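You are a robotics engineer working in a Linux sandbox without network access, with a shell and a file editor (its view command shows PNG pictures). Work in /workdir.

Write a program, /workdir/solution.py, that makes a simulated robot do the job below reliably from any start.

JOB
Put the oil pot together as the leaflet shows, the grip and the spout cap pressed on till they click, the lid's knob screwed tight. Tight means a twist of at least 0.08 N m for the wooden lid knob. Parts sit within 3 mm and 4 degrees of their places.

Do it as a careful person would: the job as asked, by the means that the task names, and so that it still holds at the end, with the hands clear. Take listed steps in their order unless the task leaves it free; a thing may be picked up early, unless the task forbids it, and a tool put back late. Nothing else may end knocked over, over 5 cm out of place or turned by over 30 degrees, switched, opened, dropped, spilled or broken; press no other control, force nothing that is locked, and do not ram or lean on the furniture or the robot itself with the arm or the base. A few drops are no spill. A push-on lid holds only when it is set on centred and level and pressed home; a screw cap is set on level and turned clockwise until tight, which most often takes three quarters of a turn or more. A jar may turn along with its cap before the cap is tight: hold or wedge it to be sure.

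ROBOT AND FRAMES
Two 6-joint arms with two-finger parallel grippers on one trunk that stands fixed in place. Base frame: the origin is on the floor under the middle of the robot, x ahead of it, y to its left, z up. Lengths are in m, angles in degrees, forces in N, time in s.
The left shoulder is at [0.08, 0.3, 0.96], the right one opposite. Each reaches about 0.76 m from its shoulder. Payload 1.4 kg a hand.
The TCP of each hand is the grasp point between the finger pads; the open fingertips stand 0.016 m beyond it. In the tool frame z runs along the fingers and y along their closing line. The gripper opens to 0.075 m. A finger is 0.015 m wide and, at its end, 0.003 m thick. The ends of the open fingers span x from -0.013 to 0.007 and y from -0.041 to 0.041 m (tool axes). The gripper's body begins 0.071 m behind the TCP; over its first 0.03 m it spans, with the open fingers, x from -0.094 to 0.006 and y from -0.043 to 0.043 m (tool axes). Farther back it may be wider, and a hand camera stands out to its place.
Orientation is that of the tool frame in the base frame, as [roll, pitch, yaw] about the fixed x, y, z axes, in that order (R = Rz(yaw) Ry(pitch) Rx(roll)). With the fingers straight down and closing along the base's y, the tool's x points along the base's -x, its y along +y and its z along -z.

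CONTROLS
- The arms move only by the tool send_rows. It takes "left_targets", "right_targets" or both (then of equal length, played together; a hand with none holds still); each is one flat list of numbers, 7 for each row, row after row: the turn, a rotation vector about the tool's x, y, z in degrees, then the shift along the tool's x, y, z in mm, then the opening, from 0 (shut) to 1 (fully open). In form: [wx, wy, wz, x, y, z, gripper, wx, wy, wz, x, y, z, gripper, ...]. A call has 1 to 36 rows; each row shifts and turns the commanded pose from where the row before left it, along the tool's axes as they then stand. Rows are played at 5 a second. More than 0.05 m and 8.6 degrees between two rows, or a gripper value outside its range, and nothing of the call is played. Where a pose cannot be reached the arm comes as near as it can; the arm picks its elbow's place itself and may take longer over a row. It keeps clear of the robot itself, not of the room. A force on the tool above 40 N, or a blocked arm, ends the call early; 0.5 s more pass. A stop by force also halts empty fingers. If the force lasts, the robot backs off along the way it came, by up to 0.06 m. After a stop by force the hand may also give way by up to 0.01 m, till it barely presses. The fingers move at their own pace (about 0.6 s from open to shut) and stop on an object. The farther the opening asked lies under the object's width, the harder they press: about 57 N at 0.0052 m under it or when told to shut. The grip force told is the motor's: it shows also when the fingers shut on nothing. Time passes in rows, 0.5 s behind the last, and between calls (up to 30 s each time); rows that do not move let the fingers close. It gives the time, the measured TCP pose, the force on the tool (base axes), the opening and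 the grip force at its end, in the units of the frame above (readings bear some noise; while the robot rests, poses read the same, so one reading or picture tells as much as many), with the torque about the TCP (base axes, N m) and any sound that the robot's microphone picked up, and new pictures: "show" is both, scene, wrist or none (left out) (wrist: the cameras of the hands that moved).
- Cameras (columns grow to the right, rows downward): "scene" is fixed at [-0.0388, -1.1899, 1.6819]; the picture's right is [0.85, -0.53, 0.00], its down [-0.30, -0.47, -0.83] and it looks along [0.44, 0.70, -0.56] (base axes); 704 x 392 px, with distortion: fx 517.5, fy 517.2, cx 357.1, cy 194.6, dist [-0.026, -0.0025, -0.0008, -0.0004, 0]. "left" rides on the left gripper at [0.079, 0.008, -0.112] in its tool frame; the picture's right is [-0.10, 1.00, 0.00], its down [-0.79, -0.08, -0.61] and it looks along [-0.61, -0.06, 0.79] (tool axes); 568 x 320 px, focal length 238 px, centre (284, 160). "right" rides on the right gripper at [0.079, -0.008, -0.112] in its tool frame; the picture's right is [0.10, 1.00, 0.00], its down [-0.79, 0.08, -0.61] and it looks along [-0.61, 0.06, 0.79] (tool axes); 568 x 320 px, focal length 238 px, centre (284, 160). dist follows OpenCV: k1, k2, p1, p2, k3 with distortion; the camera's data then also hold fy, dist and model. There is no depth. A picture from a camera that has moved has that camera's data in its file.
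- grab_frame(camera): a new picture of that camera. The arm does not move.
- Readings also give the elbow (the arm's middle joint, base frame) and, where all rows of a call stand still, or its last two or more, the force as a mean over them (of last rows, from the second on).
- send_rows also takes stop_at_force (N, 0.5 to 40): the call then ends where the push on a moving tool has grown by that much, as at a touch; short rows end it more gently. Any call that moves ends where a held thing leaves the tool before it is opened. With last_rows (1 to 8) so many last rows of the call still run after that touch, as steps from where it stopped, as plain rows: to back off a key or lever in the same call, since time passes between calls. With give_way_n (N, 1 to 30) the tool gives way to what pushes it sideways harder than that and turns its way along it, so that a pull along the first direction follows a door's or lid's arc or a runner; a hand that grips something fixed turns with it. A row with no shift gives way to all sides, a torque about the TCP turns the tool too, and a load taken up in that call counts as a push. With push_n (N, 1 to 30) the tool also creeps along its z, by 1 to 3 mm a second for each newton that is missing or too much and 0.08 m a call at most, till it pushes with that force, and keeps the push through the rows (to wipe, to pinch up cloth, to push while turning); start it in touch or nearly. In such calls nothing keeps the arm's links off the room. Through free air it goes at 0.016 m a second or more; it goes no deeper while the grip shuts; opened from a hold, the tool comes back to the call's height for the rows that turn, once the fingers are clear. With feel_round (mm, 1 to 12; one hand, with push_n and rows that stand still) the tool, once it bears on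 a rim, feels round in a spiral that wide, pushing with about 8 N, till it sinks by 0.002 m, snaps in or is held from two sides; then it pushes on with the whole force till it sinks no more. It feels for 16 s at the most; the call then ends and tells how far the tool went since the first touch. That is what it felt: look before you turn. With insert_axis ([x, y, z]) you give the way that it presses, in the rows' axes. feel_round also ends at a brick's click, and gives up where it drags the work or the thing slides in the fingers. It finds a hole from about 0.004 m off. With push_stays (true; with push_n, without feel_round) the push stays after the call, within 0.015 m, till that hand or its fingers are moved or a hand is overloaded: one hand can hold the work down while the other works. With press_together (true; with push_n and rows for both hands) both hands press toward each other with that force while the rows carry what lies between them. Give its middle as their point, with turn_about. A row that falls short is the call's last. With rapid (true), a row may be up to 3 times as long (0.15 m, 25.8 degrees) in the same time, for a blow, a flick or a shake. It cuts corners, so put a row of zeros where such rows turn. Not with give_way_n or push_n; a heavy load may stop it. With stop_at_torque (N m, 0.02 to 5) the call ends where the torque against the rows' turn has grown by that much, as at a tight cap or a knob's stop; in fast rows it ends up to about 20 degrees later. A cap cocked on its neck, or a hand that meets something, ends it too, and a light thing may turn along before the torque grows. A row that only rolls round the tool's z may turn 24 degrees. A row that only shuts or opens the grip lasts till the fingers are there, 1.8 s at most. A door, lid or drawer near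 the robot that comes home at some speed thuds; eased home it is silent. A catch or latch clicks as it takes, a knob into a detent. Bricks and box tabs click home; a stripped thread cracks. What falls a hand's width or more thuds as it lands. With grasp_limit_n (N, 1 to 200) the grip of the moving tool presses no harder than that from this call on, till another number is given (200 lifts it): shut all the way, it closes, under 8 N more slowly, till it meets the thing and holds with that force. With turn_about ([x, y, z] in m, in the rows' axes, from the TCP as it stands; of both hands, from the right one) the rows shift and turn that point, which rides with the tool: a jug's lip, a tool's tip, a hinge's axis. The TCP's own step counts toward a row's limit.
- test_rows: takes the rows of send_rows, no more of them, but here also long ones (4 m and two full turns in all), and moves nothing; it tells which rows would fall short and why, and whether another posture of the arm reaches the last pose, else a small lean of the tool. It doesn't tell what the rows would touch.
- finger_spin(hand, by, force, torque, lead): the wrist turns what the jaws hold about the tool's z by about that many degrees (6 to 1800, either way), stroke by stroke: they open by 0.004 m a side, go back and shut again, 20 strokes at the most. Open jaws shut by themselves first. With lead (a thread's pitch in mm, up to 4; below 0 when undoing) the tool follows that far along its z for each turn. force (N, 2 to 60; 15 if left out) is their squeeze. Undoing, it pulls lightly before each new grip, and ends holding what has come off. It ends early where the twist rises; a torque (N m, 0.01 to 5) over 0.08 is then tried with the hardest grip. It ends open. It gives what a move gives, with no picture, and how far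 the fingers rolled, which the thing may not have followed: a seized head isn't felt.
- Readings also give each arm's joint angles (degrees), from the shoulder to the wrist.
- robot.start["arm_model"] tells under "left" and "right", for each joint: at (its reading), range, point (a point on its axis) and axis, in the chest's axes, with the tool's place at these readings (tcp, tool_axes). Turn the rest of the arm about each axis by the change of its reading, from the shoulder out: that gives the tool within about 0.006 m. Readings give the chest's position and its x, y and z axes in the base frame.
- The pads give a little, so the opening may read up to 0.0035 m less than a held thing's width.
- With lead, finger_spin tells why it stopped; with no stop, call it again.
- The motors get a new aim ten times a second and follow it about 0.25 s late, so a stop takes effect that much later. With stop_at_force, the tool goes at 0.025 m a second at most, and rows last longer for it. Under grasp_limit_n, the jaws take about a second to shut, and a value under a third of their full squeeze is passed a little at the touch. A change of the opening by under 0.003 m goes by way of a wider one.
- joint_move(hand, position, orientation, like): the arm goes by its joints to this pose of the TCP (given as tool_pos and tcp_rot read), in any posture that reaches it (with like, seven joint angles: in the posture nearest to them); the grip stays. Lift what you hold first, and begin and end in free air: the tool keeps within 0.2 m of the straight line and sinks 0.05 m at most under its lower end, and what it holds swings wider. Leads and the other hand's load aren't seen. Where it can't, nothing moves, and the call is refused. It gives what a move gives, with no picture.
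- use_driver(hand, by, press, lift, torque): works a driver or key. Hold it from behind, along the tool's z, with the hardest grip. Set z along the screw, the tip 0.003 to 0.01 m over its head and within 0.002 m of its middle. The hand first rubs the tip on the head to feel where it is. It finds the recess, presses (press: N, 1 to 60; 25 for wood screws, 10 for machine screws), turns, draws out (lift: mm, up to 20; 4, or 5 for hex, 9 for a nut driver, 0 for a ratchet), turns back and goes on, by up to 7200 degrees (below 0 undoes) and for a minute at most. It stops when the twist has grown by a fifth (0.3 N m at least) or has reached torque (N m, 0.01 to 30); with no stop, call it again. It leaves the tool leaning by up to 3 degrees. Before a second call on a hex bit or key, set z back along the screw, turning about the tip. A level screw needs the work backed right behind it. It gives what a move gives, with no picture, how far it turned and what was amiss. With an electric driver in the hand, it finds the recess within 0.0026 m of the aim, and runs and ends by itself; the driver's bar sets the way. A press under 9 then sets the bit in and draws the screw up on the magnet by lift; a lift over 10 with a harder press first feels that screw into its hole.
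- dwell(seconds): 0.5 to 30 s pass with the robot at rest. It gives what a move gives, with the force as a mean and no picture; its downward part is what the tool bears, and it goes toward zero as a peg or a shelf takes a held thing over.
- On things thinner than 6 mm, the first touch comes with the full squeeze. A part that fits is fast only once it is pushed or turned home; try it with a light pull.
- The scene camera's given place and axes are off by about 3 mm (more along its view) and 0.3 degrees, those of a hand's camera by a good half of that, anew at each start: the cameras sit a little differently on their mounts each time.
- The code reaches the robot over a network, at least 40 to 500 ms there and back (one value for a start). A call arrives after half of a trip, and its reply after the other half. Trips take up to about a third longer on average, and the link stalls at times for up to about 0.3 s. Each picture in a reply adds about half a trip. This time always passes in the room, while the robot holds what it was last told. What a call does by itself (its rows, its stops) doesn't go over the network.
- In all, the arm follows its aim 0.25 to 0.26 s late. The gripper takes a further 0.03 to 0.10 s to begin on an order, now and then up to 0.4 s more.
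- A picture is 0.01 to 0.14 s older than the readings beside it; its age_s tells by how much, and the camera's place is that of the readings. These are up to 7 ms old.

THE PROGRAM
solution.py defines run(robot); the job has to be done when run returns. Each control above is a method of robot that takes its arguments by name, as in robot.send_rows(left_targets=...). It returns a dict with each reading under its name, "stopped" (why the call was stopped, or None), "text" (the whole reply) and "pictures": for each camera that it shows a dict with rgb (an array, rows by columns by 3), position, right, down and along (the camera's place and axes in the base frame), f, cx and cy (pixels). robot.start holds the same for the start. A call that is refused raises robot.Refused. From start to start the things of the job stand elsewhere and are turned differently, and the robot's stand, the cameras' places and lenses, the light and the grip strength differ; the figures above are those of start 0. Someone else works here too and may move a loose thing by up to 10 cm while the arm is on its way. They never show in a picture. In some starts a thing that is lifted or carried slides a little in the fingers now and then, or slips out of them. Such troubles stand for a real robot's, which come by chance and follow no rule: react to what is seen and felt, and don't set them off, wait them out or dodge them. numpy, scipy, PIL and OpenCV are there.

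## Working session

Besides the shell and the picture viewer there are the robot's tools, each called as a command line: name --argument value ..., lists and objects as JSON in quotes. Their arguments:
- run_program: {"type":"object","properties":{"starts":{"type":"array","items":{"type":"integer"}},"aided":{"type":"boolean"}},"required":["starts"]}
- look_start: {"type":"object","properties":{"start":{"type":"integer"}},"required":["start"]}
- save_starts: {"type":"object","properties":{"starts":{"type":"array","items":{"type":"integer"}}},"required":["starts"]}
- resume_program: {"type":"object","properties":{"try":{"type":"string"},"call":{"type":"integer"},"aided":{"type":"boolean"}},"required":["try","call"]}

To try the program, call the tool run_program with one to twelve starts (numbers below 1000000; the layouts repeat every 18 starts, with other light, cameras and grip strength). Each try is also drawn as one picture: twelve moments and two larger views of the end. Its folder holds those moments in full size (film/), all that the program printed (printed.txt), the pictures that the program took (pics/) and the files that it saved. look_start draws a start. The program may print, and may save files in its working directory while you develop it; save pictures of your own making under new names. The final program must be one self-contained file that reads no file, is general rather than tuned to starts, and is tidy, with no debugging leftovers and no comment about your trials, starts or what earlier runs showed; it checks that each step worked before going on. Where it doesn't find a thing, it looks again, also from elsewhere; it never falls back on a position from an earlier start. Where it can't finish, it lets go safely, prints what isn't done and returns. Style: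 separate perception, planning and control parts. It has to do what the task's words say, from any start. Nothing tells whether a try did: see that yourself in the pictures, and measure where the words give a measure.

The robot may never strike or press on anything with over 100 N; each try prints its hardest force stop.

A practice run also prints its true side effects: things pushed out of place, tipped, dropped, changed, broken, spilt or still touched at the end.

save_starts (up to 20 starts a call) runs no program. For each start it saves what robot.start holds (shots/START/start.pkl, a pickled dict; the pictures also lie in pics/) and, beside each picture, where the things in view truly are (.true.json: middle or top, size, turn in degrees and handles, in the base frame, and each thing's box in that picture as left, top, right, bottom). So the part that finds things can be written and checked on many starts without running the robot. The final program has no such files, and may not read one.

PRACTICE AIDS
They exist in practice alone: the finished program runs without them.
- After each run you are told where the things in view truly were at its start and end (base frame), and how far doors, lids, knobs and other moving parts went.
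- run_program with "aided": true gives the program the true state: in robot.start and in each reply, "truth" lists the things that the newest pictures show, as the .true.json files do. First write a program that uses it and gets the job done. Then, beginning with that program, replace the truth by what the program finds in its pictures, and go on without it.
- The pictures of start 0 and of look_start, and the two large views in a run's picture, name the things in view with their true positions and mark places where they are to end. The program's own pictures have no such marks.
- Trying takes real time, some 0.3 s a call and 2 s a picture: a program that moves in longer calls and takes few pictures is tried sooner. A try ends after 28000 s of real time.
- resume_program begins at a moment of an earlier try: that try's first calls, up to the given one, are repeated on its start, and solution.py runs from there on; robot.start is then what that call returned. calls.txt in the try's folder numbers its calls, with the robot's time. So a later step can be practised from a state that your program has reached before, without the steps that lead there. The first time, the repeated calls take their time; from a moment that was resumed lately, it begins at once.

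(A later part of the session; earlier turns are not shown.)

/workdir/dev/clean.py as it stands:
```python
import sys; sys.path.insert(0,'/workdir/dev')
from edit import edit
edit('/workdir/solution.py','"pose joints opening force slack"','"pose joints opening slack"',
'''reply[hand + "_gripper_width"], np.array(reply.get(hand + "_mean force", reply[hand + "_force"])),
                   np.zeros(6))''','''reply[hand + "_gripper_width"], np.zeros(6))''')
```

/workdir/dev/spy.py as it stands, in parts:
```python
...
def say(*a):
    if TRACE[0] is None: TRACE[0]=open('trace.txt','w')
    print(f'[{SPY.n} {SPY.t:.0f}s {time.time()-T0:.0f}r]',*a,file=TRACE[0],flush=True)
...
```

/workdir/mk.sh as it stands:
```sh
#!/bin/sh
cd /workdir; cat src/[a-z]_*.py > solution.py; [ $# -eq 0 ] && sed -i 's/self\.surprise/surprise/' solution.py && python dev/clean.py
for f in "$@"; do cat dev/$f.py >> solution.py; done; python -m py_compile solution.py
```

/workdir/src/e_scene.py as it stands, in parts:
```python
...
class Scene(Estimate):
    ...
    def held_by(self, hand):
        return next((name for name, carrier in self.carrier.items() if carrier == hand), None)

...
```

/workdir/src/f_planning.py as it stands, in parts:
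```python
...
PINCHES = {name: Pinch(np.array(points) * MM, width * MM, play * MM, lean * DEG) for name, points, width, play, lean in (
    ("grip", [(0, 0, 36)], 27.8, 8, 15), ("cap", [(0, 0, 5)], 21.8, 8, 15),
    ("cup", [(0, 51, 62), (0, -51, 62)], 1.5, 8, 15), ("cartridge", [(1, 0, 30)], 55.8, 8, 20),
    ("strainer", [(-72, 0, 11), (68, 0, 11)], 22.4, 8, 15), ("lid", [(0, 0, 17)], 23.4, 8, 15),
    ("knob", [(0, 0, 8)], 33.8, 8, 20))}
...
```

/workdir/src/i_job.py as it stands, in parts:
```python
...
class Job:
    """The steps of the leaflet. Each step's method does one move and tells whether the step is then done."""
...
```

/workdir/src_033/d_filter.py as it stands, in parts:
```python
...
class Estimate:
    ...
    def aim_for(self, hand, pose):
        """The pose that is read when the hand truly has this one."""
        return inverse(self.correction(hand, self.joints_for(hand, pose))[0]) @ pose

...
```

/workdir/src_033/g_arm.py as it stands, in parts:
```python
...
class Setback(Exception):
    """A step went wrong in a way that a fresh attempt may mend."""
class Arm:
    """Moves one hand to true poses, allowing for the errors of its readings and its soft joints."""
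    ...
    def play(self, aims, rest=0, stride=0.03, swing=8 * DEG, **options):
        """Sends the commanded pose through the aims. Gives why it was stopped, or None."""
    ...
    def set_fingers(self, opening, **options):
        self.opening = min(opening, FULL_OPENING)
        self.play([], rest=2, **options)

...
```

resume_program --try "031_start241" --call 206 --aided true

```text
start 241: the program ran to its end; ended at 601 s after 119 calls; force stops 0; side effects: none; picture: runs/037_start241/film.png
truly, at the start (base frame, m): oil pot middle [0.5, 0.043, 0.838], turned -90.0 degrees; filter cup middle [0.53, 0.228, 0.827], turned 173.0 degrees; charcoal cartridge middle [0.501, -0.259, 0.809], turned 77.0 degrees; mesh strainer middle [0.497, -0.155, 0.8], turned -90.0 degrees; oil pot lid middle [0.42, 0.457, 0.805], turned 26.0 degrees; wooden lid knob middle [0.423, -0.316, 0.801], turned 170.0 degrees; wooden grip middle [0.396, -0.119, 0.821], turned -178.0 degrees; spout cap middle [0.384, -0.215, 0.797], turned 43.0 degrees; chilli middle [0.645, -0.25, 0.813], turned -96.0 degrees; chilli middle [0.685, -0.25, 0.812], turned -82.0 degrees; green prep board middle [0.47, 0.05, 0.784], turned -90.0 degrees; wooden board middle [0.75, -0.245, 0.791], turned 0.0 degrees; garlic bulb middle [0.75, -0.2, 0.828], turned -90.0 degrees; dry goods cupboard door middle [0.369, -0.196, 0.448], turned to 0.0 degrees (shut 0.0, open 108.0); ginger root middle [0.84, -0.245, 0.816], turned -70.0 degrees
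truly, at the end (base frame, m): oil pot middle [0.5, 0.043, 0.838], turned -90.0 degrees; filter cup middle [0.499, 0.05, 0.871], turned 139.0 degrees; mesh strainer middle [0.485, 0.051, 0.9], turned -90.0 degrees; oil pot lid middle [0.42, 0.457, 0.805], turned 26.0 degrees; wooden lid knob middle [0.423, -0.316, 0.801], turned 170.0 degrees; wooden grip middle [0.5, -0.047, 0.843], turned 164.0 degrees; spout cap middle [0.5, 0.134, 0.879], turned 81.0 degrees; green prep board middle [0.47, 0.05, 0.784], turned -90.0 degrees; oil pot leaflet middle [0.715, 0.045, 0.9], turned -90.0 degrees; top drawer middle [0.571, 0.232, 0.672], slid to 0.0 (shut 0.0, open 0.475); white bowl with a dark rim middle [0.68, 0.3, 0.81], turned -90.0 degrees; chilli middle [0.645, -0.25, 0.813], turned -96.0 degrees; garlic bulb middle [0.75, -0.2, 0.828], turned -90.0 degrees; chilli middle [0.685, -0.25, 0.812], turned -82.0 degrees; wooden board middle [0.75, -0.245, 0.791], turned 0.0 degrees
truly, parts that move: dry goods cupboard door turns from 0 (shut) to 108 (open) degrees: 0 at the start, 0 to 0 on the way, 0 at the end; top drawer slides from 0 (shut) to 475 (open) mm: 0 at the start, 0 to 0 on the way, 0 at the end; second drawer slides from 0 (shut) to 475 (open) mm: 0 at the start, 0 to 0 on the way, 0 at the end
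Done: find the parts.
Done: put the grip on.
Done: put the cap on.
Done: put the cup on.
Done: put the cartridge on.
Done: put the strainer on.
Done: put the lid on.
Done: put the knob on.
Done: screw the knob tight.
Done: set the strainer and the lid straight.
The oil pot is put together.
```

```bash
cd /workdir && grep -v -E "settle|CHECKP" $(ls -d runs/* | tail -1)/trace.txt | sed -E 's/ [0-9]+r\]/]/; s/  +/ /g' | cut -c1-170 | head -90
```

```text
[186 397s] LOST strainer [ 511.7 -157.4 788. ] by None
[186 397s] SEEK strainer
[187 402s] travel right [ 513.1 -157. 849.6] q [17. 40. 78. 43. 89. 5.] err [ 0.4 0.6 -4.4 -0.3 0.1 0.3]
[188 403s] look 0 right pot+.59/53/.9/.4/14 cup?.37/38/1.0/.3/-1 grip+.97/77/1.0/1.0/6
[188 403s] search 0 strainer False [] 
[189 408s] travel right [ 511.5 -158.5 842.2] q [ 14. 40. 80. 46. 65. -56.] err [-0.7 -2.1 -4.9 -0.1 0.4 0.1]
[190 408s] look 1 right pot+.69/31/1.0/.4/8 grip+.96/67/1.0/1.0/7
[190 408s] search 1 strainer True [(0.8, [454.0, -134.0], 180), (0.43, [449.0, -159.0], 0)] err[ 14. -18. 1.5] tilt 179.4/180 yaw -140.5
[190 408s] found strainer err[ 14. -18. 1.5] tilt 179.4/180 yaw -140.5
[190 408s] lie strainer True 1 [57.9 3.7] err[ 14. -18. 1.5] tilt 179.3/180 yaw -140.3
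[190 408s] turn strainer True 1 [25.4 -0.2] err[ 0.5 -3.8 1.7] tilt 179.3/180 yaw -47.3
[191 416s] travel right [ 381.3 -131.8 910.2] q [26. 21. 94. 56. 93. 33.] err [-1.9 -0. -1.1 -0.6 0.1 0. ]
[192 417s] look 2 right stra+.86/178/1.0/1.0/1 pot+.73/99/1.0/.6/2 cup+.95/104/1.0/.7/10 cart?1.00/10/.0/.0/-1 stra+.99/135/1.0/.9/4 grip+1.00/19/1.0/.1/1 knob+1.00/55/1.
[194 420s] look 3 right pot+.67/76/1.0/.8/0 cup+.94/45/1.0/.5/10 stra+.95/123/1.0/.6/14 knob+1.00/70/1.0/1.0/1
[199 426s] sink -0.3 0.5,0.9,11.6 L6 F1 | 1.2,0.7,5.9 L6 F2 | -0.8,-0.4,2.1 L5 F-2 | -0.6,-0.4,-0.3 L5 F1
[207 433s] sink 1.4 1.5,0.8,8.3 L5 F1 | 1.1,1.0,5.1 L6 F1 | 0.5,-0.4,2.1 L6 F2 | 0.2,0.1,1.8 L9 F4 | 0.2,0.3,1.6 L12 F5 | 0.2,0.4,1.4 L14 F6
[209 436s] fingers right 0.0 -> 21.0 36.6
[211 441s] look 4 right pot+.88/98/1.0/.7/4 cup+.95/93/1.0/.7/6 stra+1.00/32/1.0/.3/0 grip+1.00/27/.9/.3/1 knob+1.00/58/1.0/1.0/2 cap?1.00/9/.8/.4/-1
[211 441s] took strainer right lean 171 err[ 1.4 -3.7 1.7] tilt 179.5/179 yaw 11.1
[212 444s] travel right [ 356.2 -133.3 849.4] q [ 27. 20. 110. 45. 97. 62.] err [ 1.2 -0.6 -1.4 -0.4 -0.4 -0.3]
[213 445s] look 5 right pot+.76/93/.9/.3/1 cup+.78/52/.0/.0/10 stra+1.00/33/1.0/.3/2 grip+.88/68/1.0/1.0/1 knob+1.00/49/1.0/1.0/0
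[220 453s] sink 2.8 0.7,1.7,11.1 L4 F1 | -0.8,2.2,6.5 L5 F3 | 0.3,1.5,5.0 L7 F2 | 0.9,1.2,3.3 L8 F2 | 1.0,1.4,3.1 L11 F5 | 1.0,1.4,2.8 L14 F7
[222 455s] fingers right 32.4 -> 31.9 0.2
[224 458s] look 6 right pot+.71/84/1.0/.3/2 cup+.72/46/.0/.0/6 stra+.90/91/1.0/.5/0 grip+.90/69/1.0/1.0/1 knob+1.00/48/1.0/1.0/1
[224 458s] PUTDOWN strainer [ 420. -170. 811.7] err[ 0.6 -3.1 2.7] tilt 179.4/180 yaw 17.8
[224 458s] lie strainer True 1 [77.9 12.1] err[ 12.3 -23.4 2.9] tilt 179.4/180 yaw -116.1
[224 458s] turn strainer True 1 [10.1 0. ] err[ 0.6 -3.1 2.7] tilt 179.4/180 yaw 3.9
[225 466s] travel right [ 357.2 -131.5 908.6] q [ 47. 8. 117. 49. 109. -99.] err [ 0.2 -1.3 -2.1 -0.5 0.1 0.2]
[226 467s] look 7 right pot+.82/87/1.0/.2/18 cup+1.00/29/.0/.0/0 stra+1.00/92/1.0/.8/10 grip+.85/34/1.0/.1/1
[228 470s] look 8 right pot+.90/65/.0/.0/16 stra+1.00/109/1.0/.6/6
[233 476s] sink 0.8 -0.0,1.2,10.6 L5 F1 | -0.5,0.6,5.2 L5 F1 | -1.1,-1.1,1.7 L4 F3 | 0.3,0.5,0.8 L5 F1
[240 482s] sink 2.9 0.5,1.2,8.5 L5 F1 | 0.7,1.2,4.0 L5 F3 | 0.9,1.1,3.8 L7 F3 | 0.9,0.8,3.4 L9 F6 | 1.4,0.1,3.1 L12 F6 | 1.5,0.1,2.9 L15 F9
[242 485s] fingers right 0.0 -> 21.3 36.9
[244 490s] look 9 right pot+.84/81/1.0/.2/5 stra+1.00/96/1.0/.4/6 grip+.93/26/1.0/.1/3
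[244 490s] took strainer right lean 159 err[-0.2 -3.6 1. ] tilt 179.2/179 yaw -76.0
[246 500s] travel right [ 509.1 -230.7 964.5] q [ 14. 2. 139. -36. 102. 7.] err [ 2. -1.5 -0.6 -0.1 -0.5 -0.3]
[247 501s] look 10 right stra+.72/292/1.0/.4/27
[252 507s] sink 0.0 -0.2,0.8,6.1 L-1 F2 | -0.5,0.4,3.1 L-1 F2 | -0.1,0.5,1.3 L-1 F0 | 0.4,0.5,0.0 L-1 F0
[253 508s] fingers right 32.4 -> 31.7 0.0
[255 511s] look 11 right 
[255 511s] PUTDOWN strainer [ 508.2 -230. 840.8] err[66.1 1.4 54.5] tilt 84.2/0 yaw -3.1
[255 511s] LOST strainer [ 508.2 -229.6 839.8] by None
[255 511s] SEEK strainer
[256 516s] travel right [ 509.6 -229.3 849.6] q [ 9. 36. 85. 40. 89. 4.] err [-0.7 -1.4 -4.5 -0.3 0.5 -0.1]
[257 517s] look 12 right pot?.49/24/1.0/.1/-1 cup+.67/20/.0/.0/8 grip+.96/80/1.0/.9/21
[257 517s] search 12 strainer False [] 
[258 522s] travel right [ 507.9 -230.5 842.2] q [ 5. 36. 87. 43. 66. -57.] err [-2.3 -1.7 -4. 0.2 0.5 0.3]
[259 523s] look 13 right pot+.59/20/.8/.1/2 grip+1.00/25/1.0/.5/0
[259 523s] search 13 strainer True [(0.92, [467.0, -234.0], 0), (0.92, [464.0, -235.0], 0)] err[ 13.7 -16.2 0.1] tilt 0.0/0 yaw 87.0
[259 523s] found strainer err[ 13.7 -16.2 0.1] tilt 0.0/0 yaw 87.0
[259 523s] lie strainer True 1 [74. 44.8] err[ 13.7 -16.2 0.2] tilt 0.0/0 yaw 87.0
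[259 523s] turn strainer True 1 [22.6 0. ] err[ 0.2 -3.4 0.2] tilt 0.0/0 yaw -0.0
[260 528s] travel right [ 389.2 -237.8 920.2] q [ 11. 1. 117. 36. 92. 12.] err [-1.4 -0.4 -1.4 -0.6 -0.1 -0.1]
[261 529s] look 14 right stra+.92/165/1.0/.9/4 pot+.61/69/1.0/.8/1 cup+.82/80/1.0/.5/2 stra+.99/144/1.0/1.0/4 grip+.97/59/1.0/1.0/0 knob+.97/60/1.0/1.0/1
[263 533s] look 15 right pot+.57/58/1.0/.7/2 cup+.68/65/1.0/.3/8 stra+.89/83/1.0/.6/2 grip+.97/61/1.0/1.0/0 knob+.97/78/1.0/1.0/1
[269 540s] sink 0.4 1.1,0.9,9.4 L4 F2 | -0.2,0.8,5.1 L4 F1 | -1.0,-0.3,1.2 L3 F0 | -1.2,-0.0,0.8 L3 F1 | 0.8,0.3,0.4 L4 F1
[270 542s] fingers right 0.0 -> 21.3 36.6
[272 546s] look 16 right pot+.66/59/1.0/.8/1 cup+.95/92/.9/.5/1 stra+.64/77/1.0/.3/2 grip+.95/57/1.0/1.0/0 knob+.98/61/1.0/1.0/0
[272 546s] took strainer right lean 25 err[ 1.8 -2.7 -0.5] tilt 1.7/1 yaw 0.1
[273 552s] travel right [422.6 46. 953.3] q [ 47. 42. 52. 66. 106. 48.] err [ 2.7 1.9 -4.3 -0.4 0.1 -0.1]
[274 553s] look 17 right pot+.77/104/1.0/.5/2 cup+.96/120/1.0/.5/5 cart?.35/7/1.0/.3/-1 stra+.54/71/1.0/.4/2 grip+.97/75/.9/1.0/0 cap+1.00/38/1.0/1.0/6
[275 559s] travel left [ 410.8 201.1 1039.9] q [ 3. -2. 99. 52. 54. -44.] err [ 1.3 -3.8 0.6 -0. -0.4 -0.8]
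[276 560s] look 18 left pot+1.00/28/.9/.5/2 cup+.97/107/.9/.7/2 cart+1.00/17/1.0/.1/0 stra+.84/219/.9/1.0/2 cap+1.00/33/1.0/1.0/3
[280 564s] look 19 right pot+.77/106/1.0/.6/0 cup+.93/113/1.0/.4/4 stra+.61/77/1.0/.3/0 grip+.96/76/1.0/1.0/0 cap+1.00/36/1.0/1.0/1
[281 565s] look 20 left pot+1.00/30/.9/.5/0 cup+.94/93/1.0/.6/1 cart+.94/17/.5/.1/0 stra+.80/203/1.0/.9/1 cap+1.00/33/1.0/1.0/1
[288 572s] lined strainer err[ 1.6 -4.6 -0.4] tilt 0.3/0 yaw -0.9 pot err[ 0.5 -2.9 0. ] tilt 0.0/0 yaw -0.8 ['right', 'left']
[295 578s] sink 0.4 1.1,0.7,25.2 L2 F2 | -0.5,-0.1,15.9 L-1 F1 | -0.4,-0.2,8.2 L-3 F1 | -0.3,-0.7,5.6 L-2 F1 | -0.2,-0.1,4.8 L0 F-0 | -0.8,1.1,3.3 L1 F2 | -0.5,0.6,0.4 L0
[296 580s] fingers right 32.4 -> 31.8 0.1
[298 582s] look 21 right pot+.74/89/1.0/.6/1 cup+.93/76/.9/.2/3 stra+.93/66/1.0/.8/1 grip+.99/78/.9/1.0/0 cap+1.00/35/1.0/1.0/1
[299 584s] look 22 left pot+.93/26/.9/.5/3 cup+.95/63/1.0/.3/1 stra+.97/66/1.0/1.0/2 cap+1.00/38/1.0/1.0/1
[299 584s] PUT strainer pot [0.5, 0.043, 0.838] -90.0
[299 584s] SITS strainer [-1. -1.5 0.2 -0.3 0.1 1.1] TRUE[-1. -1.5 0.1] t0 y0
[300 591s] travel right [ 285.5 -382.1 999.2] q [-21. -5. 104. 73. 89. 3.] err [-1.4 1.9 -0.3 -0. 0.4 -0.2]
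[301 596s] travel left [467.6 46. 973. ] q [32. 40. 51. 68. 89. 3.] err [ 0.7 0.4 -2.2 0.6 0.1 0.3]
[302 597s] look 23 left pot+.60/25/1.0/.1/1 cup+.87/60/1.0/.1/2 stra+.98/100/1.0/1.0/3 grip+1.00/44/.9/.8/0 knob+1.00/36/.9/1.0/2 cap+1.00/54/1.0/1.0/0
[303 600s] travel left [465.4 46.3 965.5] q [ 36. 39. 55. 71. 113. 64.] err [-0.9 -0.3 0.1 0.4 -0.2 0.2]
[304 601s] look 24 left pot+.82/50/1.0/.0/5 cup+.74/53/.9/.2/1 stra+.83/75/1.0/1.0/5 grip+1.00/70/1.0/.7/1 cap+.91/29/.9/.9/0 lid?.49/32/.8/.3/-1
[304 601s] inspected strainer 2
[304 601s] SITS cup [-0.5 -2.2 -0.4 0. 0. -0. ] TRUE[-0. -1. 0.] t0
[304 601s] SITS strainer [-1. -1.8 0.4 -0.3 0.1 1.1] TRUE[-1. -1.5 0.1] t0 y0
[304 601s] SITS strainer [-1. -1.8 0.4 -0.3 0.1 1.1] TRUE[-1. -1.5 0.1] t0 y0
```

```bash
cd /workdir && cp -r src src_037 && cat > dev/drop.py <<'EOF'

import random
LASTSTEP=6
TODROP={'cup':1,'cartridge':1,'strainer':1,'lid':1}; ARMED=[None]
_approach=Job.approach
def approach(self,name,stop):
    if TODROP.get(name): TODROP[name]-=1; ARMED[0]=name
    return _approach(self,name,stop)
Job.approach=approach
_follow=Arm.follow
def follow(self,path,rest=2,**o):
    name=ARMED[0]
    if name and self.scene.held_by(self.hand)==name:
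        ARMED[0]=None; k=random.SystemRandom().randrange(len(path)//4,len(path))
        say('INJECT',name,k,len(path))
        _follow(self,path[:k+1],rest=0)
        self.opening=PINCHES[name].width+0.012
        self.play([self.scene.aim_for(self.hand,p) for p in path[k+1:k+2]],rest=2)
        self.set_fingers(0.0); raise Setback(f'injected drop of the {name}')
    return _follow(self,path,rest,**o)
Arm.follow=follow
Job.ATTEMPTS=9
import builtins
def print(*a,**k):
    if k.get('file') or not str(a[0]).startswith('Done'): builtins.print(*a,**k)
EOF
./mk.sh spy drop
```

```text
(no output)
```

run_program --starts '[1,2,5,7,8,9,12,14]' --aided true

```text
start 1: the program ran to its end; ended at 1106 s after 400 calls; force stops 0; side effects: op cartridge was dropped, not set down; op lid was dropped, not set down; picture: runs/038_start1/film.png
truly, at the start (base frame, m): oil pot middle [0.496, 0.007, 0.838], turned -91.0 degrees; filter cup middle [0.508, 0.208, 0.827], turned -91.0 degrees; charcoal cartridge middle [0.411, -0.347, 0.809], turned -106.0 degrees; mesh strainer middle [0.49, -0.191, 0.8], turned -91.0 degrees; oil pot lid middle [0.408, 0.4, 0.805], turned -101.0 degrees; wooden lid knob middle [0.378, -0.249, 0.801], turned 36.0 degrees; wooden grip middle [0.362, 0.077, 0.821], turned 93.0 degrees; spout cap middle [0.393, 0.019, 0.797], turned -51.0 degrees; chilli middle [0.645, -0.3, 0.813], turned -96.0 degrees; chilli middle [0.685, -0.3, 0.812], turned -82.0 degrees; green prep board middle [0.466, 0.014, 0.784], turned -91.0 degrees; garlic bulb middle [0.75, -0.25, 0.828], turned -90.0 degrees; wooden board middle [0.75, -0.295, 0.791], turned 0.0 degrees; oil pot leaflet middle [0.715, -0.005, 0.9], turned -90.0 degrees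; dry goods cupboard door middle [0.369, -0.246, 0.448], turned to 0.0 degrees (shut 0.0, open 108.0); ginger root middle [0.84, -0.295, 0.816], turned -70.0 degrees
truly, at the end (base frame, m): oil pot middle [0.496, 0.003, 0.838], turned -91.0 degrees; filter cup middle [0.497, 0.011, 0.871], turned -116.0 degrees; mesh strainer middle [0.483, 0.011, 0.9], turned -91.0 degrees; oil pot lid middle [0.511, 0.146, 0.805], turned 67.0 degrees; wooden lid knob middle [0.378, -0.249, 0.801], turned 36.0 degrees; wooden grip middle [0.494, -0.087, 0.843], turned 50.0 degrees; spout cap middle [0.498, 0.094, 0.879], turned -24.0 degrees; green prep board middle [0.466, 0.014, 0.784], turned -91.0 degrees; top drawer middle [0.571, 0.182, 0.672], slid to 0.0 (shut 0.0, open 0.475); white bowl with a dark rim middle [0.68, 0.25, 0.81], turned -90.0 degrees; oil pot leaflet middle [0.716, -0.005, 0.9], turned -90.0 degrees; second drawer middle [0.571, 0.182, 0.553], slid to 0.0 (shut 0.0, open 0.475); chilli middle [0.645, -0.3, 0.813], turned -96.0 degrees; third drawer middle [0.571, 0.182, 0.434], slid to 0.0 (shut 0.0, open 0.475)
truly, parts that move: dry goods cupboard door turns from 0 (shut) to 108 (open) degrees: 0 at the start, 0 to 0 on the way, 0 at the end; right knob of the stove turns from 0 (shut) to 160 (open) degrees: 0 at the start, 0 to 0 on the way, 0 at the end; top drawer slides from 0 (shut) to 475 (open) mm: 0 at the start, 0 to 0 on the way, 0 at the end; second drawer slides from 0 (shut) to 475 (open) mm: 0 at the start, 0 to 0 on the way, 0 at the end; third drawer slides from 0 (shut) to 475 (open) mm: 0 at the start, 0 to 0 on the way, 0 at the end; right pan cupboard door turns from 0 (shut) to 108 (open) degrees: 0 at the start, 0 to 0 on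 the way, 0 at the end
Setback: the cap is not where it was.
Setback: injected drop of the cup.
Setback: injected drop of the cartridge.
Setback: injected drop of the strainer.
Setback: injected drop of the lid.
Setback: the lid is not where it was.
Setback: the lid cannot be made out.
Setback: the lid is not in sight.
Setback: the lid is not in sight.
Setback: the fingers missed the lid.
Setback: the fingers missed the lid.
Setback: the fingers missed the lid.
Setback: the fingers missed the lid.
Not done: put the lid on; put the knob on; screw the knob tight; set the strainer and the lid straight.

start 2: the program ran to its end; ended at 407 s after 202 calls; force stops 0; side effects: none; picture: runs/038_start2/film.png
truly, at the start (base frame, m): oil pot middle [0.434, -0.001, 0.838], turned -19.0 degrees; filter cup middle [0.46, 0.195, 0.827], turned -90.0 degrees; charcoal cartridge middle [0.447, -0.331, 0.809], turned -90.0 degrees; mesh strainer middle [0.447, -0.205, 0.8], turned -90.0 degrees; oil pot lid middle [0.367, 0.41, 0.804], turned 23.0 degrees; wooden lid knob middle [0.33, -0.391, 0.801], turned 49.0 degrees; wooden grip middle [0.479, 0.332, 0.821], turned -121.0 degrees; spout cap middle [0.322, 0.182, 0.797], turned -132.0 degrees; chilli middle [0.595, -0.3, 0.813], turned -96.0 degrees; chilli middle [0.635, -0.3, 0.812], turned -82.0 degrees; garlic bulb middle [0.7, -0.25, 0.828], turned -90.0 degrees; wooden board middle [0.7, -0.295, 0.791], turned 0.0 degrees; green prep board middle [0.42, 0.0, 0.784], turned -90.0 degrees; oil pot leaflet middle [0.665, -0.005, 0.9], turned -90.0 degrees; ginger root middle [0.79, -0.295, 0.816], turned -70.0 degrees; white bowl with a dark rim middle [0.63, 0.25, 0.81], turned -90.0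 degrees
truly, at the end (base frame, m): oil pot middle [0.434, -0.001, 0.838], turned -19.0 degrees; filter cup middle [0.427, 0.0, 0.871], turned -112.0 degrees; mesh strainer middle [0.423, -0.013, 0.9], turned -19.0 degrees; oil pot lid middle [0.428, -0.002, 0.924], turned -76.0 degrees; wooden lid knob middle [0.33, -0.391, 0.801], turned 49.0 degrees; wooden grip middle [0.519, -0.031, 0.843], turned -135.0 degrees; spout cap middle [0.348, 0.029, 0.879], turned -145.0 degrees; green prep board middle [0.42, 0.0, 0.784], turned -90.0 degrees; oil pot leaflet middle [0.665, -0.005, 0.9], turned -90.0 degrees; chilli middle [0.595, -0.3, 0.813], turned -96.0 degrees; chilli middle [0.635, -0.3, 0.812], turned -82.0 degrees; top drawer middle [0.521, 0.182, 0.672], slid to 0.0 (shut 0.0, open 0.475); garlic bulb middle [0.7, -0.25, 0.828], turned -90.0 degrees; white bowl with a dark rim middle [0.63, 0.25, 0.81], turned -90.0 degrees; right knob of the stove middle [0.575, 0.6, 0.832], turned to 0.0 degrees (shut 0.0, open 160.0); wooden board middle [0.7, -0.295, 0.791], turned 0.0 degrees
truly, parts that move: right knob of the stove turns from 0 (shut) to 160 (open) degrees: 0 at the start, 0 to 0 on the way, 0 at the end; top drawer slides from 0 (shut) to 475 (open) mm: 0 at the start, 0 to 0 on the way, 0 at the end; second drawer slides from 0 (shut) to 475 (open) mm: 0 at the start, 0 to 0 on the way, 0 at the end; third drawer slides from 0 (shut) to 475 (open) mm: 0 at the start, 0 to 0 on the way, 0 at the end; dry goods cupboard door turns from 0 (shut) to 108 (open) degrees: 0 at the start, 0 to 0 on the way, 0 at the end
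Setback: injected drop of the cup.
Setback: injected drop of the cartridge.
Setback: injected drop of the strainer.
Setback: injected drop of the lid.
The oil pot is put together.

start 5: the program ran to its end; ended at 1123 s after 420 calls; force stops 0; side effects: none; picture: runs/038_start5/film.png
truly, at the start (base frame, m): oil pot middle [0.446, -0.057, 0.838], turned -89.0 degrees; filter cup middle [0.453, 0.145, 0.827], turned -89.0 degrees; charcoal cartridge middle [0.322, -0.242, 0.809], turned 46.0 degrees; mesh strainer middle [0.446, -0.254, 0.8], turned -178.0 degrees; oil pot lid middle [0.36, 0.309, 0.805], turned 26.0 degrees; wooden lid knob middle [0.429, -0.385, 0.801], turned 19.0 degrees; wooden grip middle [0.312, -0.11, 0.821], turned -82.0 degrees; spout cap middle [0.344, 0.133, 0.797], turned -113.0 degrees; chilli middle [0.595, -0.35, 0.813], turned -96.0 degrees; chilli middle [0.635, -0.35, 0.812], turned -82.0 degrees; white bowl with a dark rim middle [0.63, 0.2, 0.81], turned -90.0 degrees; green prep board middle [0.416, -0.05, 0.784], turned -89.0 degrees; chip of garlic middle [0.661, 0.209, 0.795], turned -121.0 degrees; top drawer middle [0.521, 0.132, 0.672], slid to 0.0 (shut 0.0, open 0.475); right knob of the stove middle [0.575, 0.55, 0.832], turned to 0.0 degrees (shut 0.0, open 160.0); garlic bulb middle [0.7, -0.3, 0.828], turned -90.0 degrees
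truly, at the end (base frame, m): oil pot middle [0.446, -0.057, 0.838], turned -89.0 degrees; filter cup middle [0.447, -0.051, 0.871], turned -96.0 degrees; charcoal cartridge middle [0.447, -0.051, 0.857], turned 83.0 degrees; mesh strainer middle [0.532, -0.135, 0.8], turned 164.0 degrees; oil pot lid middle [0.36, 0.309, 0.805], turned 26.0 degrees; wooden lid knob middle [0.429, -0.385, 0.801], turned 19.0 degrees; wooden grip middle [0.447, -0.147, 0.843], turned -99.0 degrees; spout cap middle [0.445, 0.034, 0.879], turned -76.0 degrees; chilli middle [0.595, -0.35, 0.813], turned -96.0 degrees; right knob of the stove middle [0.575, 0.55, 0.832], turned to 0.0 degrees (shut 0.0, open 160.0); chilli middle [0.635, -0.35, 0.812], turned -82.0 degrees; green prep board middle [0.416, -0.051, 0.784], turned -89.0 degrees; white bowl with a dark rim middle [0.63, 0.2, 0.81], turned -90.0 degrees
truly, parts that move: top drawer slides from 0 (shut) to 475 (open) mm: 0 at the start, 0 to 0 on the way, 0 at the end; right knob of the stove turns from 0 (shut) to 160 (open) degrees: 0 at the start, 0 to 0 on the way, 0 at the end; second drawer slides from 0 (shut) to 475 (open) mm: 0 at the start, 0 to 0 on the way, 0 at the end; dry goods cupboard door turns from 0 (shut) to 108 (open) degrees: 0 at the start, 0 to 0 on the way, 0 at the end; third drawer slides from 0 (shut) to 475 (open) mm: 0 at the start, 0 to 0 on the way, 0 at the end
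Setback: injected drop of the cup.
Setback: injected drop of the cartridge.
Setback: injected drop of the strainer.
Setback: the strainer is not in sight.
Setback: the strainer is not in sight.
Setback: the strainer is not in sight.
Setback: the strainer is not in sight.
Setback: the strainer is not in sight.
Setback: the strainer is not in sight.
Setback: the strainer is not in sight.
Setback: the strainer is not in sight.
Not done: put the strainer on; put the lid on; put the knob on; screw the knob tight; set the strainer and the lid straight.

start 7: the program ran to its end; ended at 1005 s after 299 calls; force stops 0; side effects: none; picture: runs/038_start7/film.png
truly, at the start (base frame, m): oil pot middle [0.5, 0.043, 0.838], turned -90.0 degrees; filter cup middle [0.53, 0.228, 0.827], turned 173.0 degrees; charcoal cartridge middle [0.501, -0.259, 0.809], turned 77.0 degrees; mesh strainer middle [0.497, -0.155, 0.8], turned -90.0 degrees; oil pot lid middle [0.42, 0.457, 0.805], turned 26.0 degrees; wooden lid knob middle [0.423, -0.316, 0.801], turned 170.0 degrees; wooden grip middle [0.396, -0.119, 0.821], turned -178.0 degrees; spout cap middle [0.384, -0.215, 0.797], turned 43.0 degrees; chilli middle [0.645, -0.25, 0.813], turned -96.0 degrees; chilli middle [0.685, -0.25, 0.812], turned -82.0 degrees; green prep board middle [0.47, 0.05, 0.784], turned -90.0 degrees; wooden board middle [0.75, -0.245, 0.791], turned 0.0 degrees; garlic bulb middle [0.75, -0.2, 0.828], turned -90.0 degrees; dry goods cupboard door middle [0.369, -0.196, 0.448], turned to 0.0 degrees (shut 0.0, open 108.0); ginger root middle [0.84, -0.245, 0.816], turned -70.0 degrees
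truly, at the end (base frame, m): oil pot middle [0.5, 0.043, 0.838], turned -90.0 degrees; filter cup middle [0.627, 0.222, 0.827], turned -102.0 degrees; charcoal cartridge middle [0.501, -0.259, 0.809], turned 77.0 degrees; mesh strainer middle [0.497, -0.155, 0.8], turned -90.0 degrees; oil pot lid middle [0.42, 0.457, 0.805], turned 26.0 degrees; wooden lid knob middle [0.423, -0.316, 0.801], turned 170.0 degrees; wooden grip middle [0.5, -0.047, 0.843], turned 172.0 degrees; spout cap middle [0.5, 0.134, 0.879], turned 80.0 degrees; chilli middle [0.645, -0.25, 0.813], turned -96.0 degrees; green prep board middle [0.47, 0.05, 0.784], turned -90.0 degrees
truly, parts that move: dry goods cupboard door turns from 0 (shut) to 108 (open) degrees: 0 at the start, 0 to 0 on the way, 0 at the end; right knob of the stove turns from 0 (shut) to 160 (open) degrees: 0 at the start, 0 to 0 on the way, 0 at the end; top drawer slides from 0 (shut) to 475 (open) mm: 0 at the start, 0 to 0 on the way, 0 at the end; second drawer slides from 0 (shut) to 475 (open) mm: 0 at the start, 0 to 0 on the way, 0 at the end; third drawer slides from 0 (shut) to 475 (open) mm: 0 at the start, 0 to 0 on the way, 0 at the end
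Setback: injected drop of the cup.
Setback: the cup is not in sight.
Setback: the cup is not in sight.
Setback: the cup is not in sight.
Setback: the cup is not in sight.
Setback: the cup is not in sight.
Setback: the cup is not in sight.
Setback: the cup is not in sight.
Setback: the cup is not in sight.
Not done: put the cup on; put the cartridge on; put the strainer on; put the lid on; put the knob on; screw the knob tight; set the strainer and the lid straight.

start 8: the program ran to its end; ended at 1130 s after 431 calls; force stops 0; side effects: none; picture: runs/038_start8/film.png
truly, at the start (base frame, m): oil pot middle [0.502, -0.143, 0.838], turned -90.0 degrees; filter cup middle [0.511, 0.059, 0.827], turned -90.0 degrees; charcoal cartridge middle [0.384, -0.343, 0.809], turned -79.0 degrees; mesh strainer middle [0.499, -0.341, 0.8], turned -90.0 degrees; oil pot lid middle [0.415, 0.258, 0.805], turned -108.0 degrees; wooden lid knob middle [0.53, -0.446, 0.801], turned 42.0 degrees; wooden grip middle [0.376, -0.084, 0.821], turned 169.0 degrees; spout cap middle [0.423, -0.424, 0.797], turned 98.0 degrees; green prep board middle [0.472, -0.136, 0.784], turned -90.0 degrees; right knob of the stove middle [0.625, 0.45, 0.832], turned to 0.0 degrees (shut 0.0, open 160.0)
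truly, at the end (base frame, m): oil pot middle [0.502, -0.143, 0.838], turned -90.0 degrees; filter cup middle [0.502, -0.135, 0.871], turned -114.0 degrees; charcoal cartridge middle [0.502, -0.134, 0.857], turned -70.0 degrees; mesh strainer middle [0.565, -0.219, 0.817], turned -80.0 degrees; oil pot lid middle [0.415, 0.258, 0.805], turned -108.0 degrees; wooden lid knob middle [0.53, -0.446, 0.801], turned 42.0 degrees; wooden grip middle [0.502, -0.233, 0.843], turned 149.0 degrees; spout cap middle [0.502, -0.052, 0.879], turned 139.0 degrees; green prep board middle [0.472, -0.136, 0.784], turned -90.0 degrees; right knob of the stove middle [0.625, 0.45, 0.832], turned to 0.0 degrees (shut 0.0, open 160.0); chilli middle [0.645, -0.45, 0.813], turned -96.0 degrees; chilli middle [0.685, -0.45, 0.812], turned -82.0 degrees
truly, parts that move: right knob of the stove turns from 0 (shut) to 160 (open) degrees: 0 at the start, 0 to 0 on the way, 0 at the end; top drawer slides from 0 (shut) to 475 (open) mm: 0 at the start, 0 to 0 on the way, 0 at the end; second drawer slides from 0 (shut) to 475 (open) mm: 0 at the start, 0 to 0 on the way, 0 at the end; dry goods cupboard door turns from 0 (shut) to 108 (open) degrees: 0 at the start, 0 to 0 on the way, 0 at the end
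Setback: injected drop of the cup.
Setback: stopped in row 10 (right hand): the held thing left the tool; the commanded pose is now the measured one.
Setback: injected drop of the cartridge.
Setback: injected drop of the strainer.
Setback: the top of the pot cannot be made out.
Setback: the strainer cannot be made out.
Setback: the top of the pot cannot be made out.
Setback: the strainer cannot be made out.
Setback: the top of the pot cannot be made out.
Setback: the strainer cannot be made out.
Setback: the top of the pot cannot be made out.
Setback: the strainer cannot be made out.
Not done: put the strainer on; put the lid on; put the knob on; screw the knob tight; set the strainer and the lid straight.

start 9: the program ran to its end; ended at 1147 s after 414 calls; force stops 0; side effects: none; picture: runs/038_start9/film.png
truly, at the start (base frame, m): oil pot middle [0.401, 0.04, 0.838], turned -90.0 degrees; filter cup middle [0.418, 0.23, 0.827], turned 76.0 degrees; charcoal cartridge middle [0.442, -0.234, 0.809], turned 150.0 degrees; mesh strainer middle [0.283, -0.193, 0.8], turned -27.0 degrees; oil pot lid middle [0.317, 0.431, 0.805], turned -144.0 degrees; wooden grip middle [0.464, -0.104, 0.821], turned -151.0 degrees; spout cap middle [0.285, 0.031, 0.797], turned 129.0 degrees; chilli middle [0.545, -0.25, 0.813], turned -96.0 degrees; chilli middle [0.585, -0.25, 0.812], turned -82.0 degrees; wooden board middle [0.65, -0.245, 0.791], turned 0.0 degrees; garlic bulb middle [0.65, -0.2, 0.828], turned -90.0 degrees; green prep board middle [0.371, 0.048, 0.784], turned -90.0 degrees; oil pot leaflet middle [0.615, 0.045, 0.9], turned -90.0 degrees; top drawer middle [0.471, 0.232, 0.672], slid to 0.0 (shut 0.0, open 0.475); white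 bowl with a dark rim middle [0.58, 0.3, 0.81], turned -90.0 degrees
truly, at the end (base frame, m): oil pot middle [0.401, 0.04, 0.838], turned -91.0 degrees; filter cup middle [0.401, 0.049, 0.871], turned 42.0 degrees; charcoal cartridge middle [0.4, 0.049, 0.857], turned -113.0 degrees; mesh strainer middle [0.456, -0.04, 0.8], turned -106.0 degrees; oil pot lid middle [0.317, 0.431, 0.805], turned -144.0 degrees; wooden lid knob middle [0.289, -0.342, 0.801], turned -149.0 degrees; wooden grip middle [0.4, -0.05, 0.843], turned -158.0 degrees; spout cap middle [0.402, 0.131, 0.879], turned -172.0 degrees; chilli middle [0.545, -0.25, 0.813], turned -96.0 degrees; white bowl with a dark rim middle [0.58, 0.3, 0.81], turned -90.0 degrees; piece of spring onion middle [0.583, 0.328, 0.792], turned 40.0 degrees; chip of garlic middle [0.58, 0.301, 0.797], turned 122.0 degrees; chip of garlic middle [0.582, 0.317, 0.794], turned 134.0 degrees; chip of garlic middle [0.58, 0.29, 0.797], turned -135.0 degrees; chip of garlic middle [0.589, 0.315, 0.793], turned 73.0 degrees; piece of spring onion middle [0.591, 0.325, 0.792], turned 47.0 degrees
truly, parts that move: top drawer slides from 0 (shut) to 475 (open) mm: 0 at the start, 0 to 0 on the way, 0 at the end; right knob of the stove turns from 0 (shut) to 160 (open) degrees: 0 at the start, 0 to 0 on the way, 0 at the end; second drawer slides from 0 (shut) to 475 (open) mm: 0 at the start, 0 to 0 on the way, 0 at the end; dry goods cupboard door turns from 0 (shut) to 108 (open) degrees: 0 at the start, 0 to 0 on the way, 0 at the end
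Setback: injected drop of the cup.
Setback: injected drop of the cartridge.
Setback: the cartridge is not where it was.
Setback: injected drop of the strainer.
Setback: the strainer cannot be made out.
Setback: the strainer is not in sight.
Setback: the strainer cannot be made out.
Setback: the strainer is not in sight.
Setback: the strainer cannot be made out.
Setback: the strainer is not in sight.
Setback: the strainer cannot be made out.
Setback: the strainer is not in sight.
Not done: put the strainer on; put the lid on; put the knob on; screw the knob tight; set the strainer and the lid straight.

start 12: the program ran to its end; ended at 1018 s after 329 calls; force stops 0; side effects: none; picture: runs/038_start12/film.png
truly, at the start (base frame, m): oil pot middle [0.5, -0.107, 0.838], turned -90.0 degrees; filter cup middle [0.51, 0.095, 0.827], turned -90.0 degrees; charcoal cartridge middle [0.526, -0.468, 0.809], turned 108.0 degrees; mesh strainer middle [0.481, -0.322, 0.8], turned 19.0 degrees; oil pot lid middle [0.39, 0.267, 0.805], turned 63.0 degrees; wooden lid knob middle [0.393, -0.485, 0.801], turned -4.0 degrees; wooden grip middle [0.411, 0.158, 0.821], turned 51.0 degrees; spout cap middle [0.414, 0.097, 0.797], turned -32.0 degrees; green prep board middle [0.47, -0.1, 0.784], turned -90.0 degrees; right knob of the stove middle [0.625, 0.5, 0.832], turned to 0.0 degrees (shut 0.0, open 160.0)
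truly, at the end (base frame, m): oil pot middle [0.5, -0.107, 0.838], turned -90.0 degrees; filter cup middle [0.515, 0.199, 0.827], turned 91.0 degrees; charcoal cartridge middle [0.526, -0.468, 0.809], turned 108.0 degrees; mesh strainer middle [0.481, -0.322, 0.8], turned 19.0 degrees; oil pot lid middle [0.39, 0.267, 0.805], turned 63.0 degrees; wooden lid knob middle [0.393, -0.485, 0.801], turned -4.0 degrees; wooden grip middle [0.5, -0.197, 0.843], turned 15.0 degrees; spout cap middle [0.5, -0.016, 0.879], turned -68.0 degrees; green prep board middle [0.47, -0.1, 0.784], turned -90.0 degrees; right knob of the stove middle [0.625, 0.5, 0.832], turned to 0.0 degrees (shut 0.0, open 160.0); chilli middle [0.645, -0.4, 0.813], turned -96.0 degrees; chilli middle [0.685, -0.4, 0.812], turned -82.0 degrees
truly, parts that move: right knob of the stove turns from 0 (shut) to 160 (open) degrees: 0 at the start, 0 to 0 on the way, 0 at the end; top drawer slides from 0 (shut) to 475 (open) mm: 0 at the start, 0 to 0 on the way, 0 at the end; second drawer slides from 0 (shut) to 475 (open) mm: 0 at the start, 0 to 0 on the way, 0 at the end; third drawer slides from 0 (shut) to 475 (open) mm: 0 at the start, 0 to 0 on the way, 0 at the end
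Setback: injected drop of the cup.
Setback: the cup cannot be made out.
Setback: the cup cannot be made out.
Setback: the cup cannot be made out.
Setback: the cup cannot be made out.
Setback: the cup cannot be made out.
Setback: the cup cannot be made out.
Setback: the cup cannot be made out.
Setback: the cup cannot be made out.
Not done: put the cup on; put the cartridge on; put the strainer on; put the lid on; put the knob on; screw the knob tight; set the strainer and the lid straight.

start 14: the program ran to its end; ended at 741 s after 247 calls; force stops 0; side effects: none; picture: runs/038_start14/film.png
truly, at the start (base frame, m): oil pot middle [0.503, 0.005, 0.838], turned -90.0 degrees; filter cup middle [0.512, 0.207, 0.827], turned -90.0 degrees; charcoal cartridge middle [0.395, -0.04, 0.809], turned 4.0 degrees; mesh strainer middle [0.498, -0.189, 0.8], turned 5.0 degrees; oil pot lid middle [0.471, 0.386, 0.805], turned 158.0 degrees; wooden lid knob middle [0.379, -0.19, 0.801], turned -168.0 degrees; wooden grip middle [0.422, 0.175, 0.821], turned -172.0 degrees; spout cap middle [0.398, -0.259, 0.797], turned 171.0 degrees; chilli middle [0.645, -0.3, 0.813], turned -96.0 degrees; chilli middle [0.685, -0.3, 0.812], turned -82.0 degrees; green prep board middle [0.473, 0.012, 0.784], turned -90.0 degrees; garlic bulb middle [0.75, -0.25, 0.828], turned -90.0 degrees; wooden board middle [0.75, -0.295, 0.791], turned 0.0 degrees; oil pot leaflet middle [0.715, -0.005, 0.9], turned -90.0 degrees; dry goods cupboard door middle [0.369, -0.246, 0.448], turned to 0.0 degrees (shut 0.0, open 108.0)
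truly, at the end (base frame, m): oil pot middle [0.501, 0.006, 0.838], turned -92.0 degrees; filter cup middle [0.502, 0.159, 0.834], turned -81.0 degrees; charcoal cartridge middle [0.395, -0.04, 0.809], turned 4.0 degrees; mesh strainer middle [0.498, -0.189, 0.8], turned 5.0 degrees; oil pot lid middle [0.471, 0.386, 0.805], turned 158.0 degrees; wooden lid knob middle [0.379, -0.19, 0.801], turned -168.0 degrees; wooden grip middle [0.498, -0.084, 0.843], turned 162.0 degrees; spout cap middle [0.504, 0.097, 0.879], turned -147.0 degrees; chilli middle [0.645, -0.3, 0.813], turned -96.0 degrees; right knob of the stove middle [0.625, 0.6, 0.832], turned to 0.0 degrees (shut 0.0, open 160.0)
truly, parts that move: dry goods cupboard door turns from 0 (shut) to 108 (open) degrees: 0 at the start, 0 to 0 on the way, 0 at the end; right knob of the stove turns from 0 (shut) to 160 (open) degrees: 0 at the start, 0 to 0 on the way, 0 at the end; top drawer slides from 0 (shut) to 475 (open) mm: 0 at the start, 0 to 0 on the way, 0 at the end; second drawer slides from 0 (shut) to 475 (open) mm: 0 at the start, 0 to 0 on the way, 0 at the end; third drawer slides from 0 (shut) to 475 (open) mm: 0 at the start, 0 to 0 on the way, 0 at the end
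Setback: injected drop of the cup.
Setback: the cup cannot be made out.
Setback: the cup cannot be made out.
Setback: the cup cannot be made out.
Setback: the cup cannot be made out.
Setback: the cup cannot be made out.
Setback: the cup cannot be made out.
Setback: the cup cannot be made out.
Setback: the cup cannot be made out.
Not done: put the cup on; put the cartridge on; put the strainer on; put the lid on; put the knob on; screw the knob tight; set the strainer and the lid straight.
```

```bash
cd /workdir && cat mk.sh && ./mk.sh && wc -l solution.py src/* && diff -r src src_037 && echo same && ls runs | tail -12
```

```text
#!/bin/sh
cd /workdir; cat src/[a-z]_*.py > solution.py; [ $# -eq 0 ] && sed -i 's/self\.surprise/surprise/' solution.py && python dev/clean.py
for f in "$@"; do cat dev/$f.py >> solution.py; done; python -m py_compile solution.py
  2394 solution.py
   294 src/a_geometry.py
    95 src/b_shapes.py
   299 src/c_vision.py
   176 src/d_filter.py
   425 src/e_scene.py
   392 src/f_planning.py
   194 src/g_arm.py
   164 src/h_lookout.py
   356 src/i_job.py
  4789 total
same
033_start4
035_start241
036_start241
037_start241
038_start1
038_start12
038_start14
038_start2
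038_start5
038_start7
038_start8
038_start9
```

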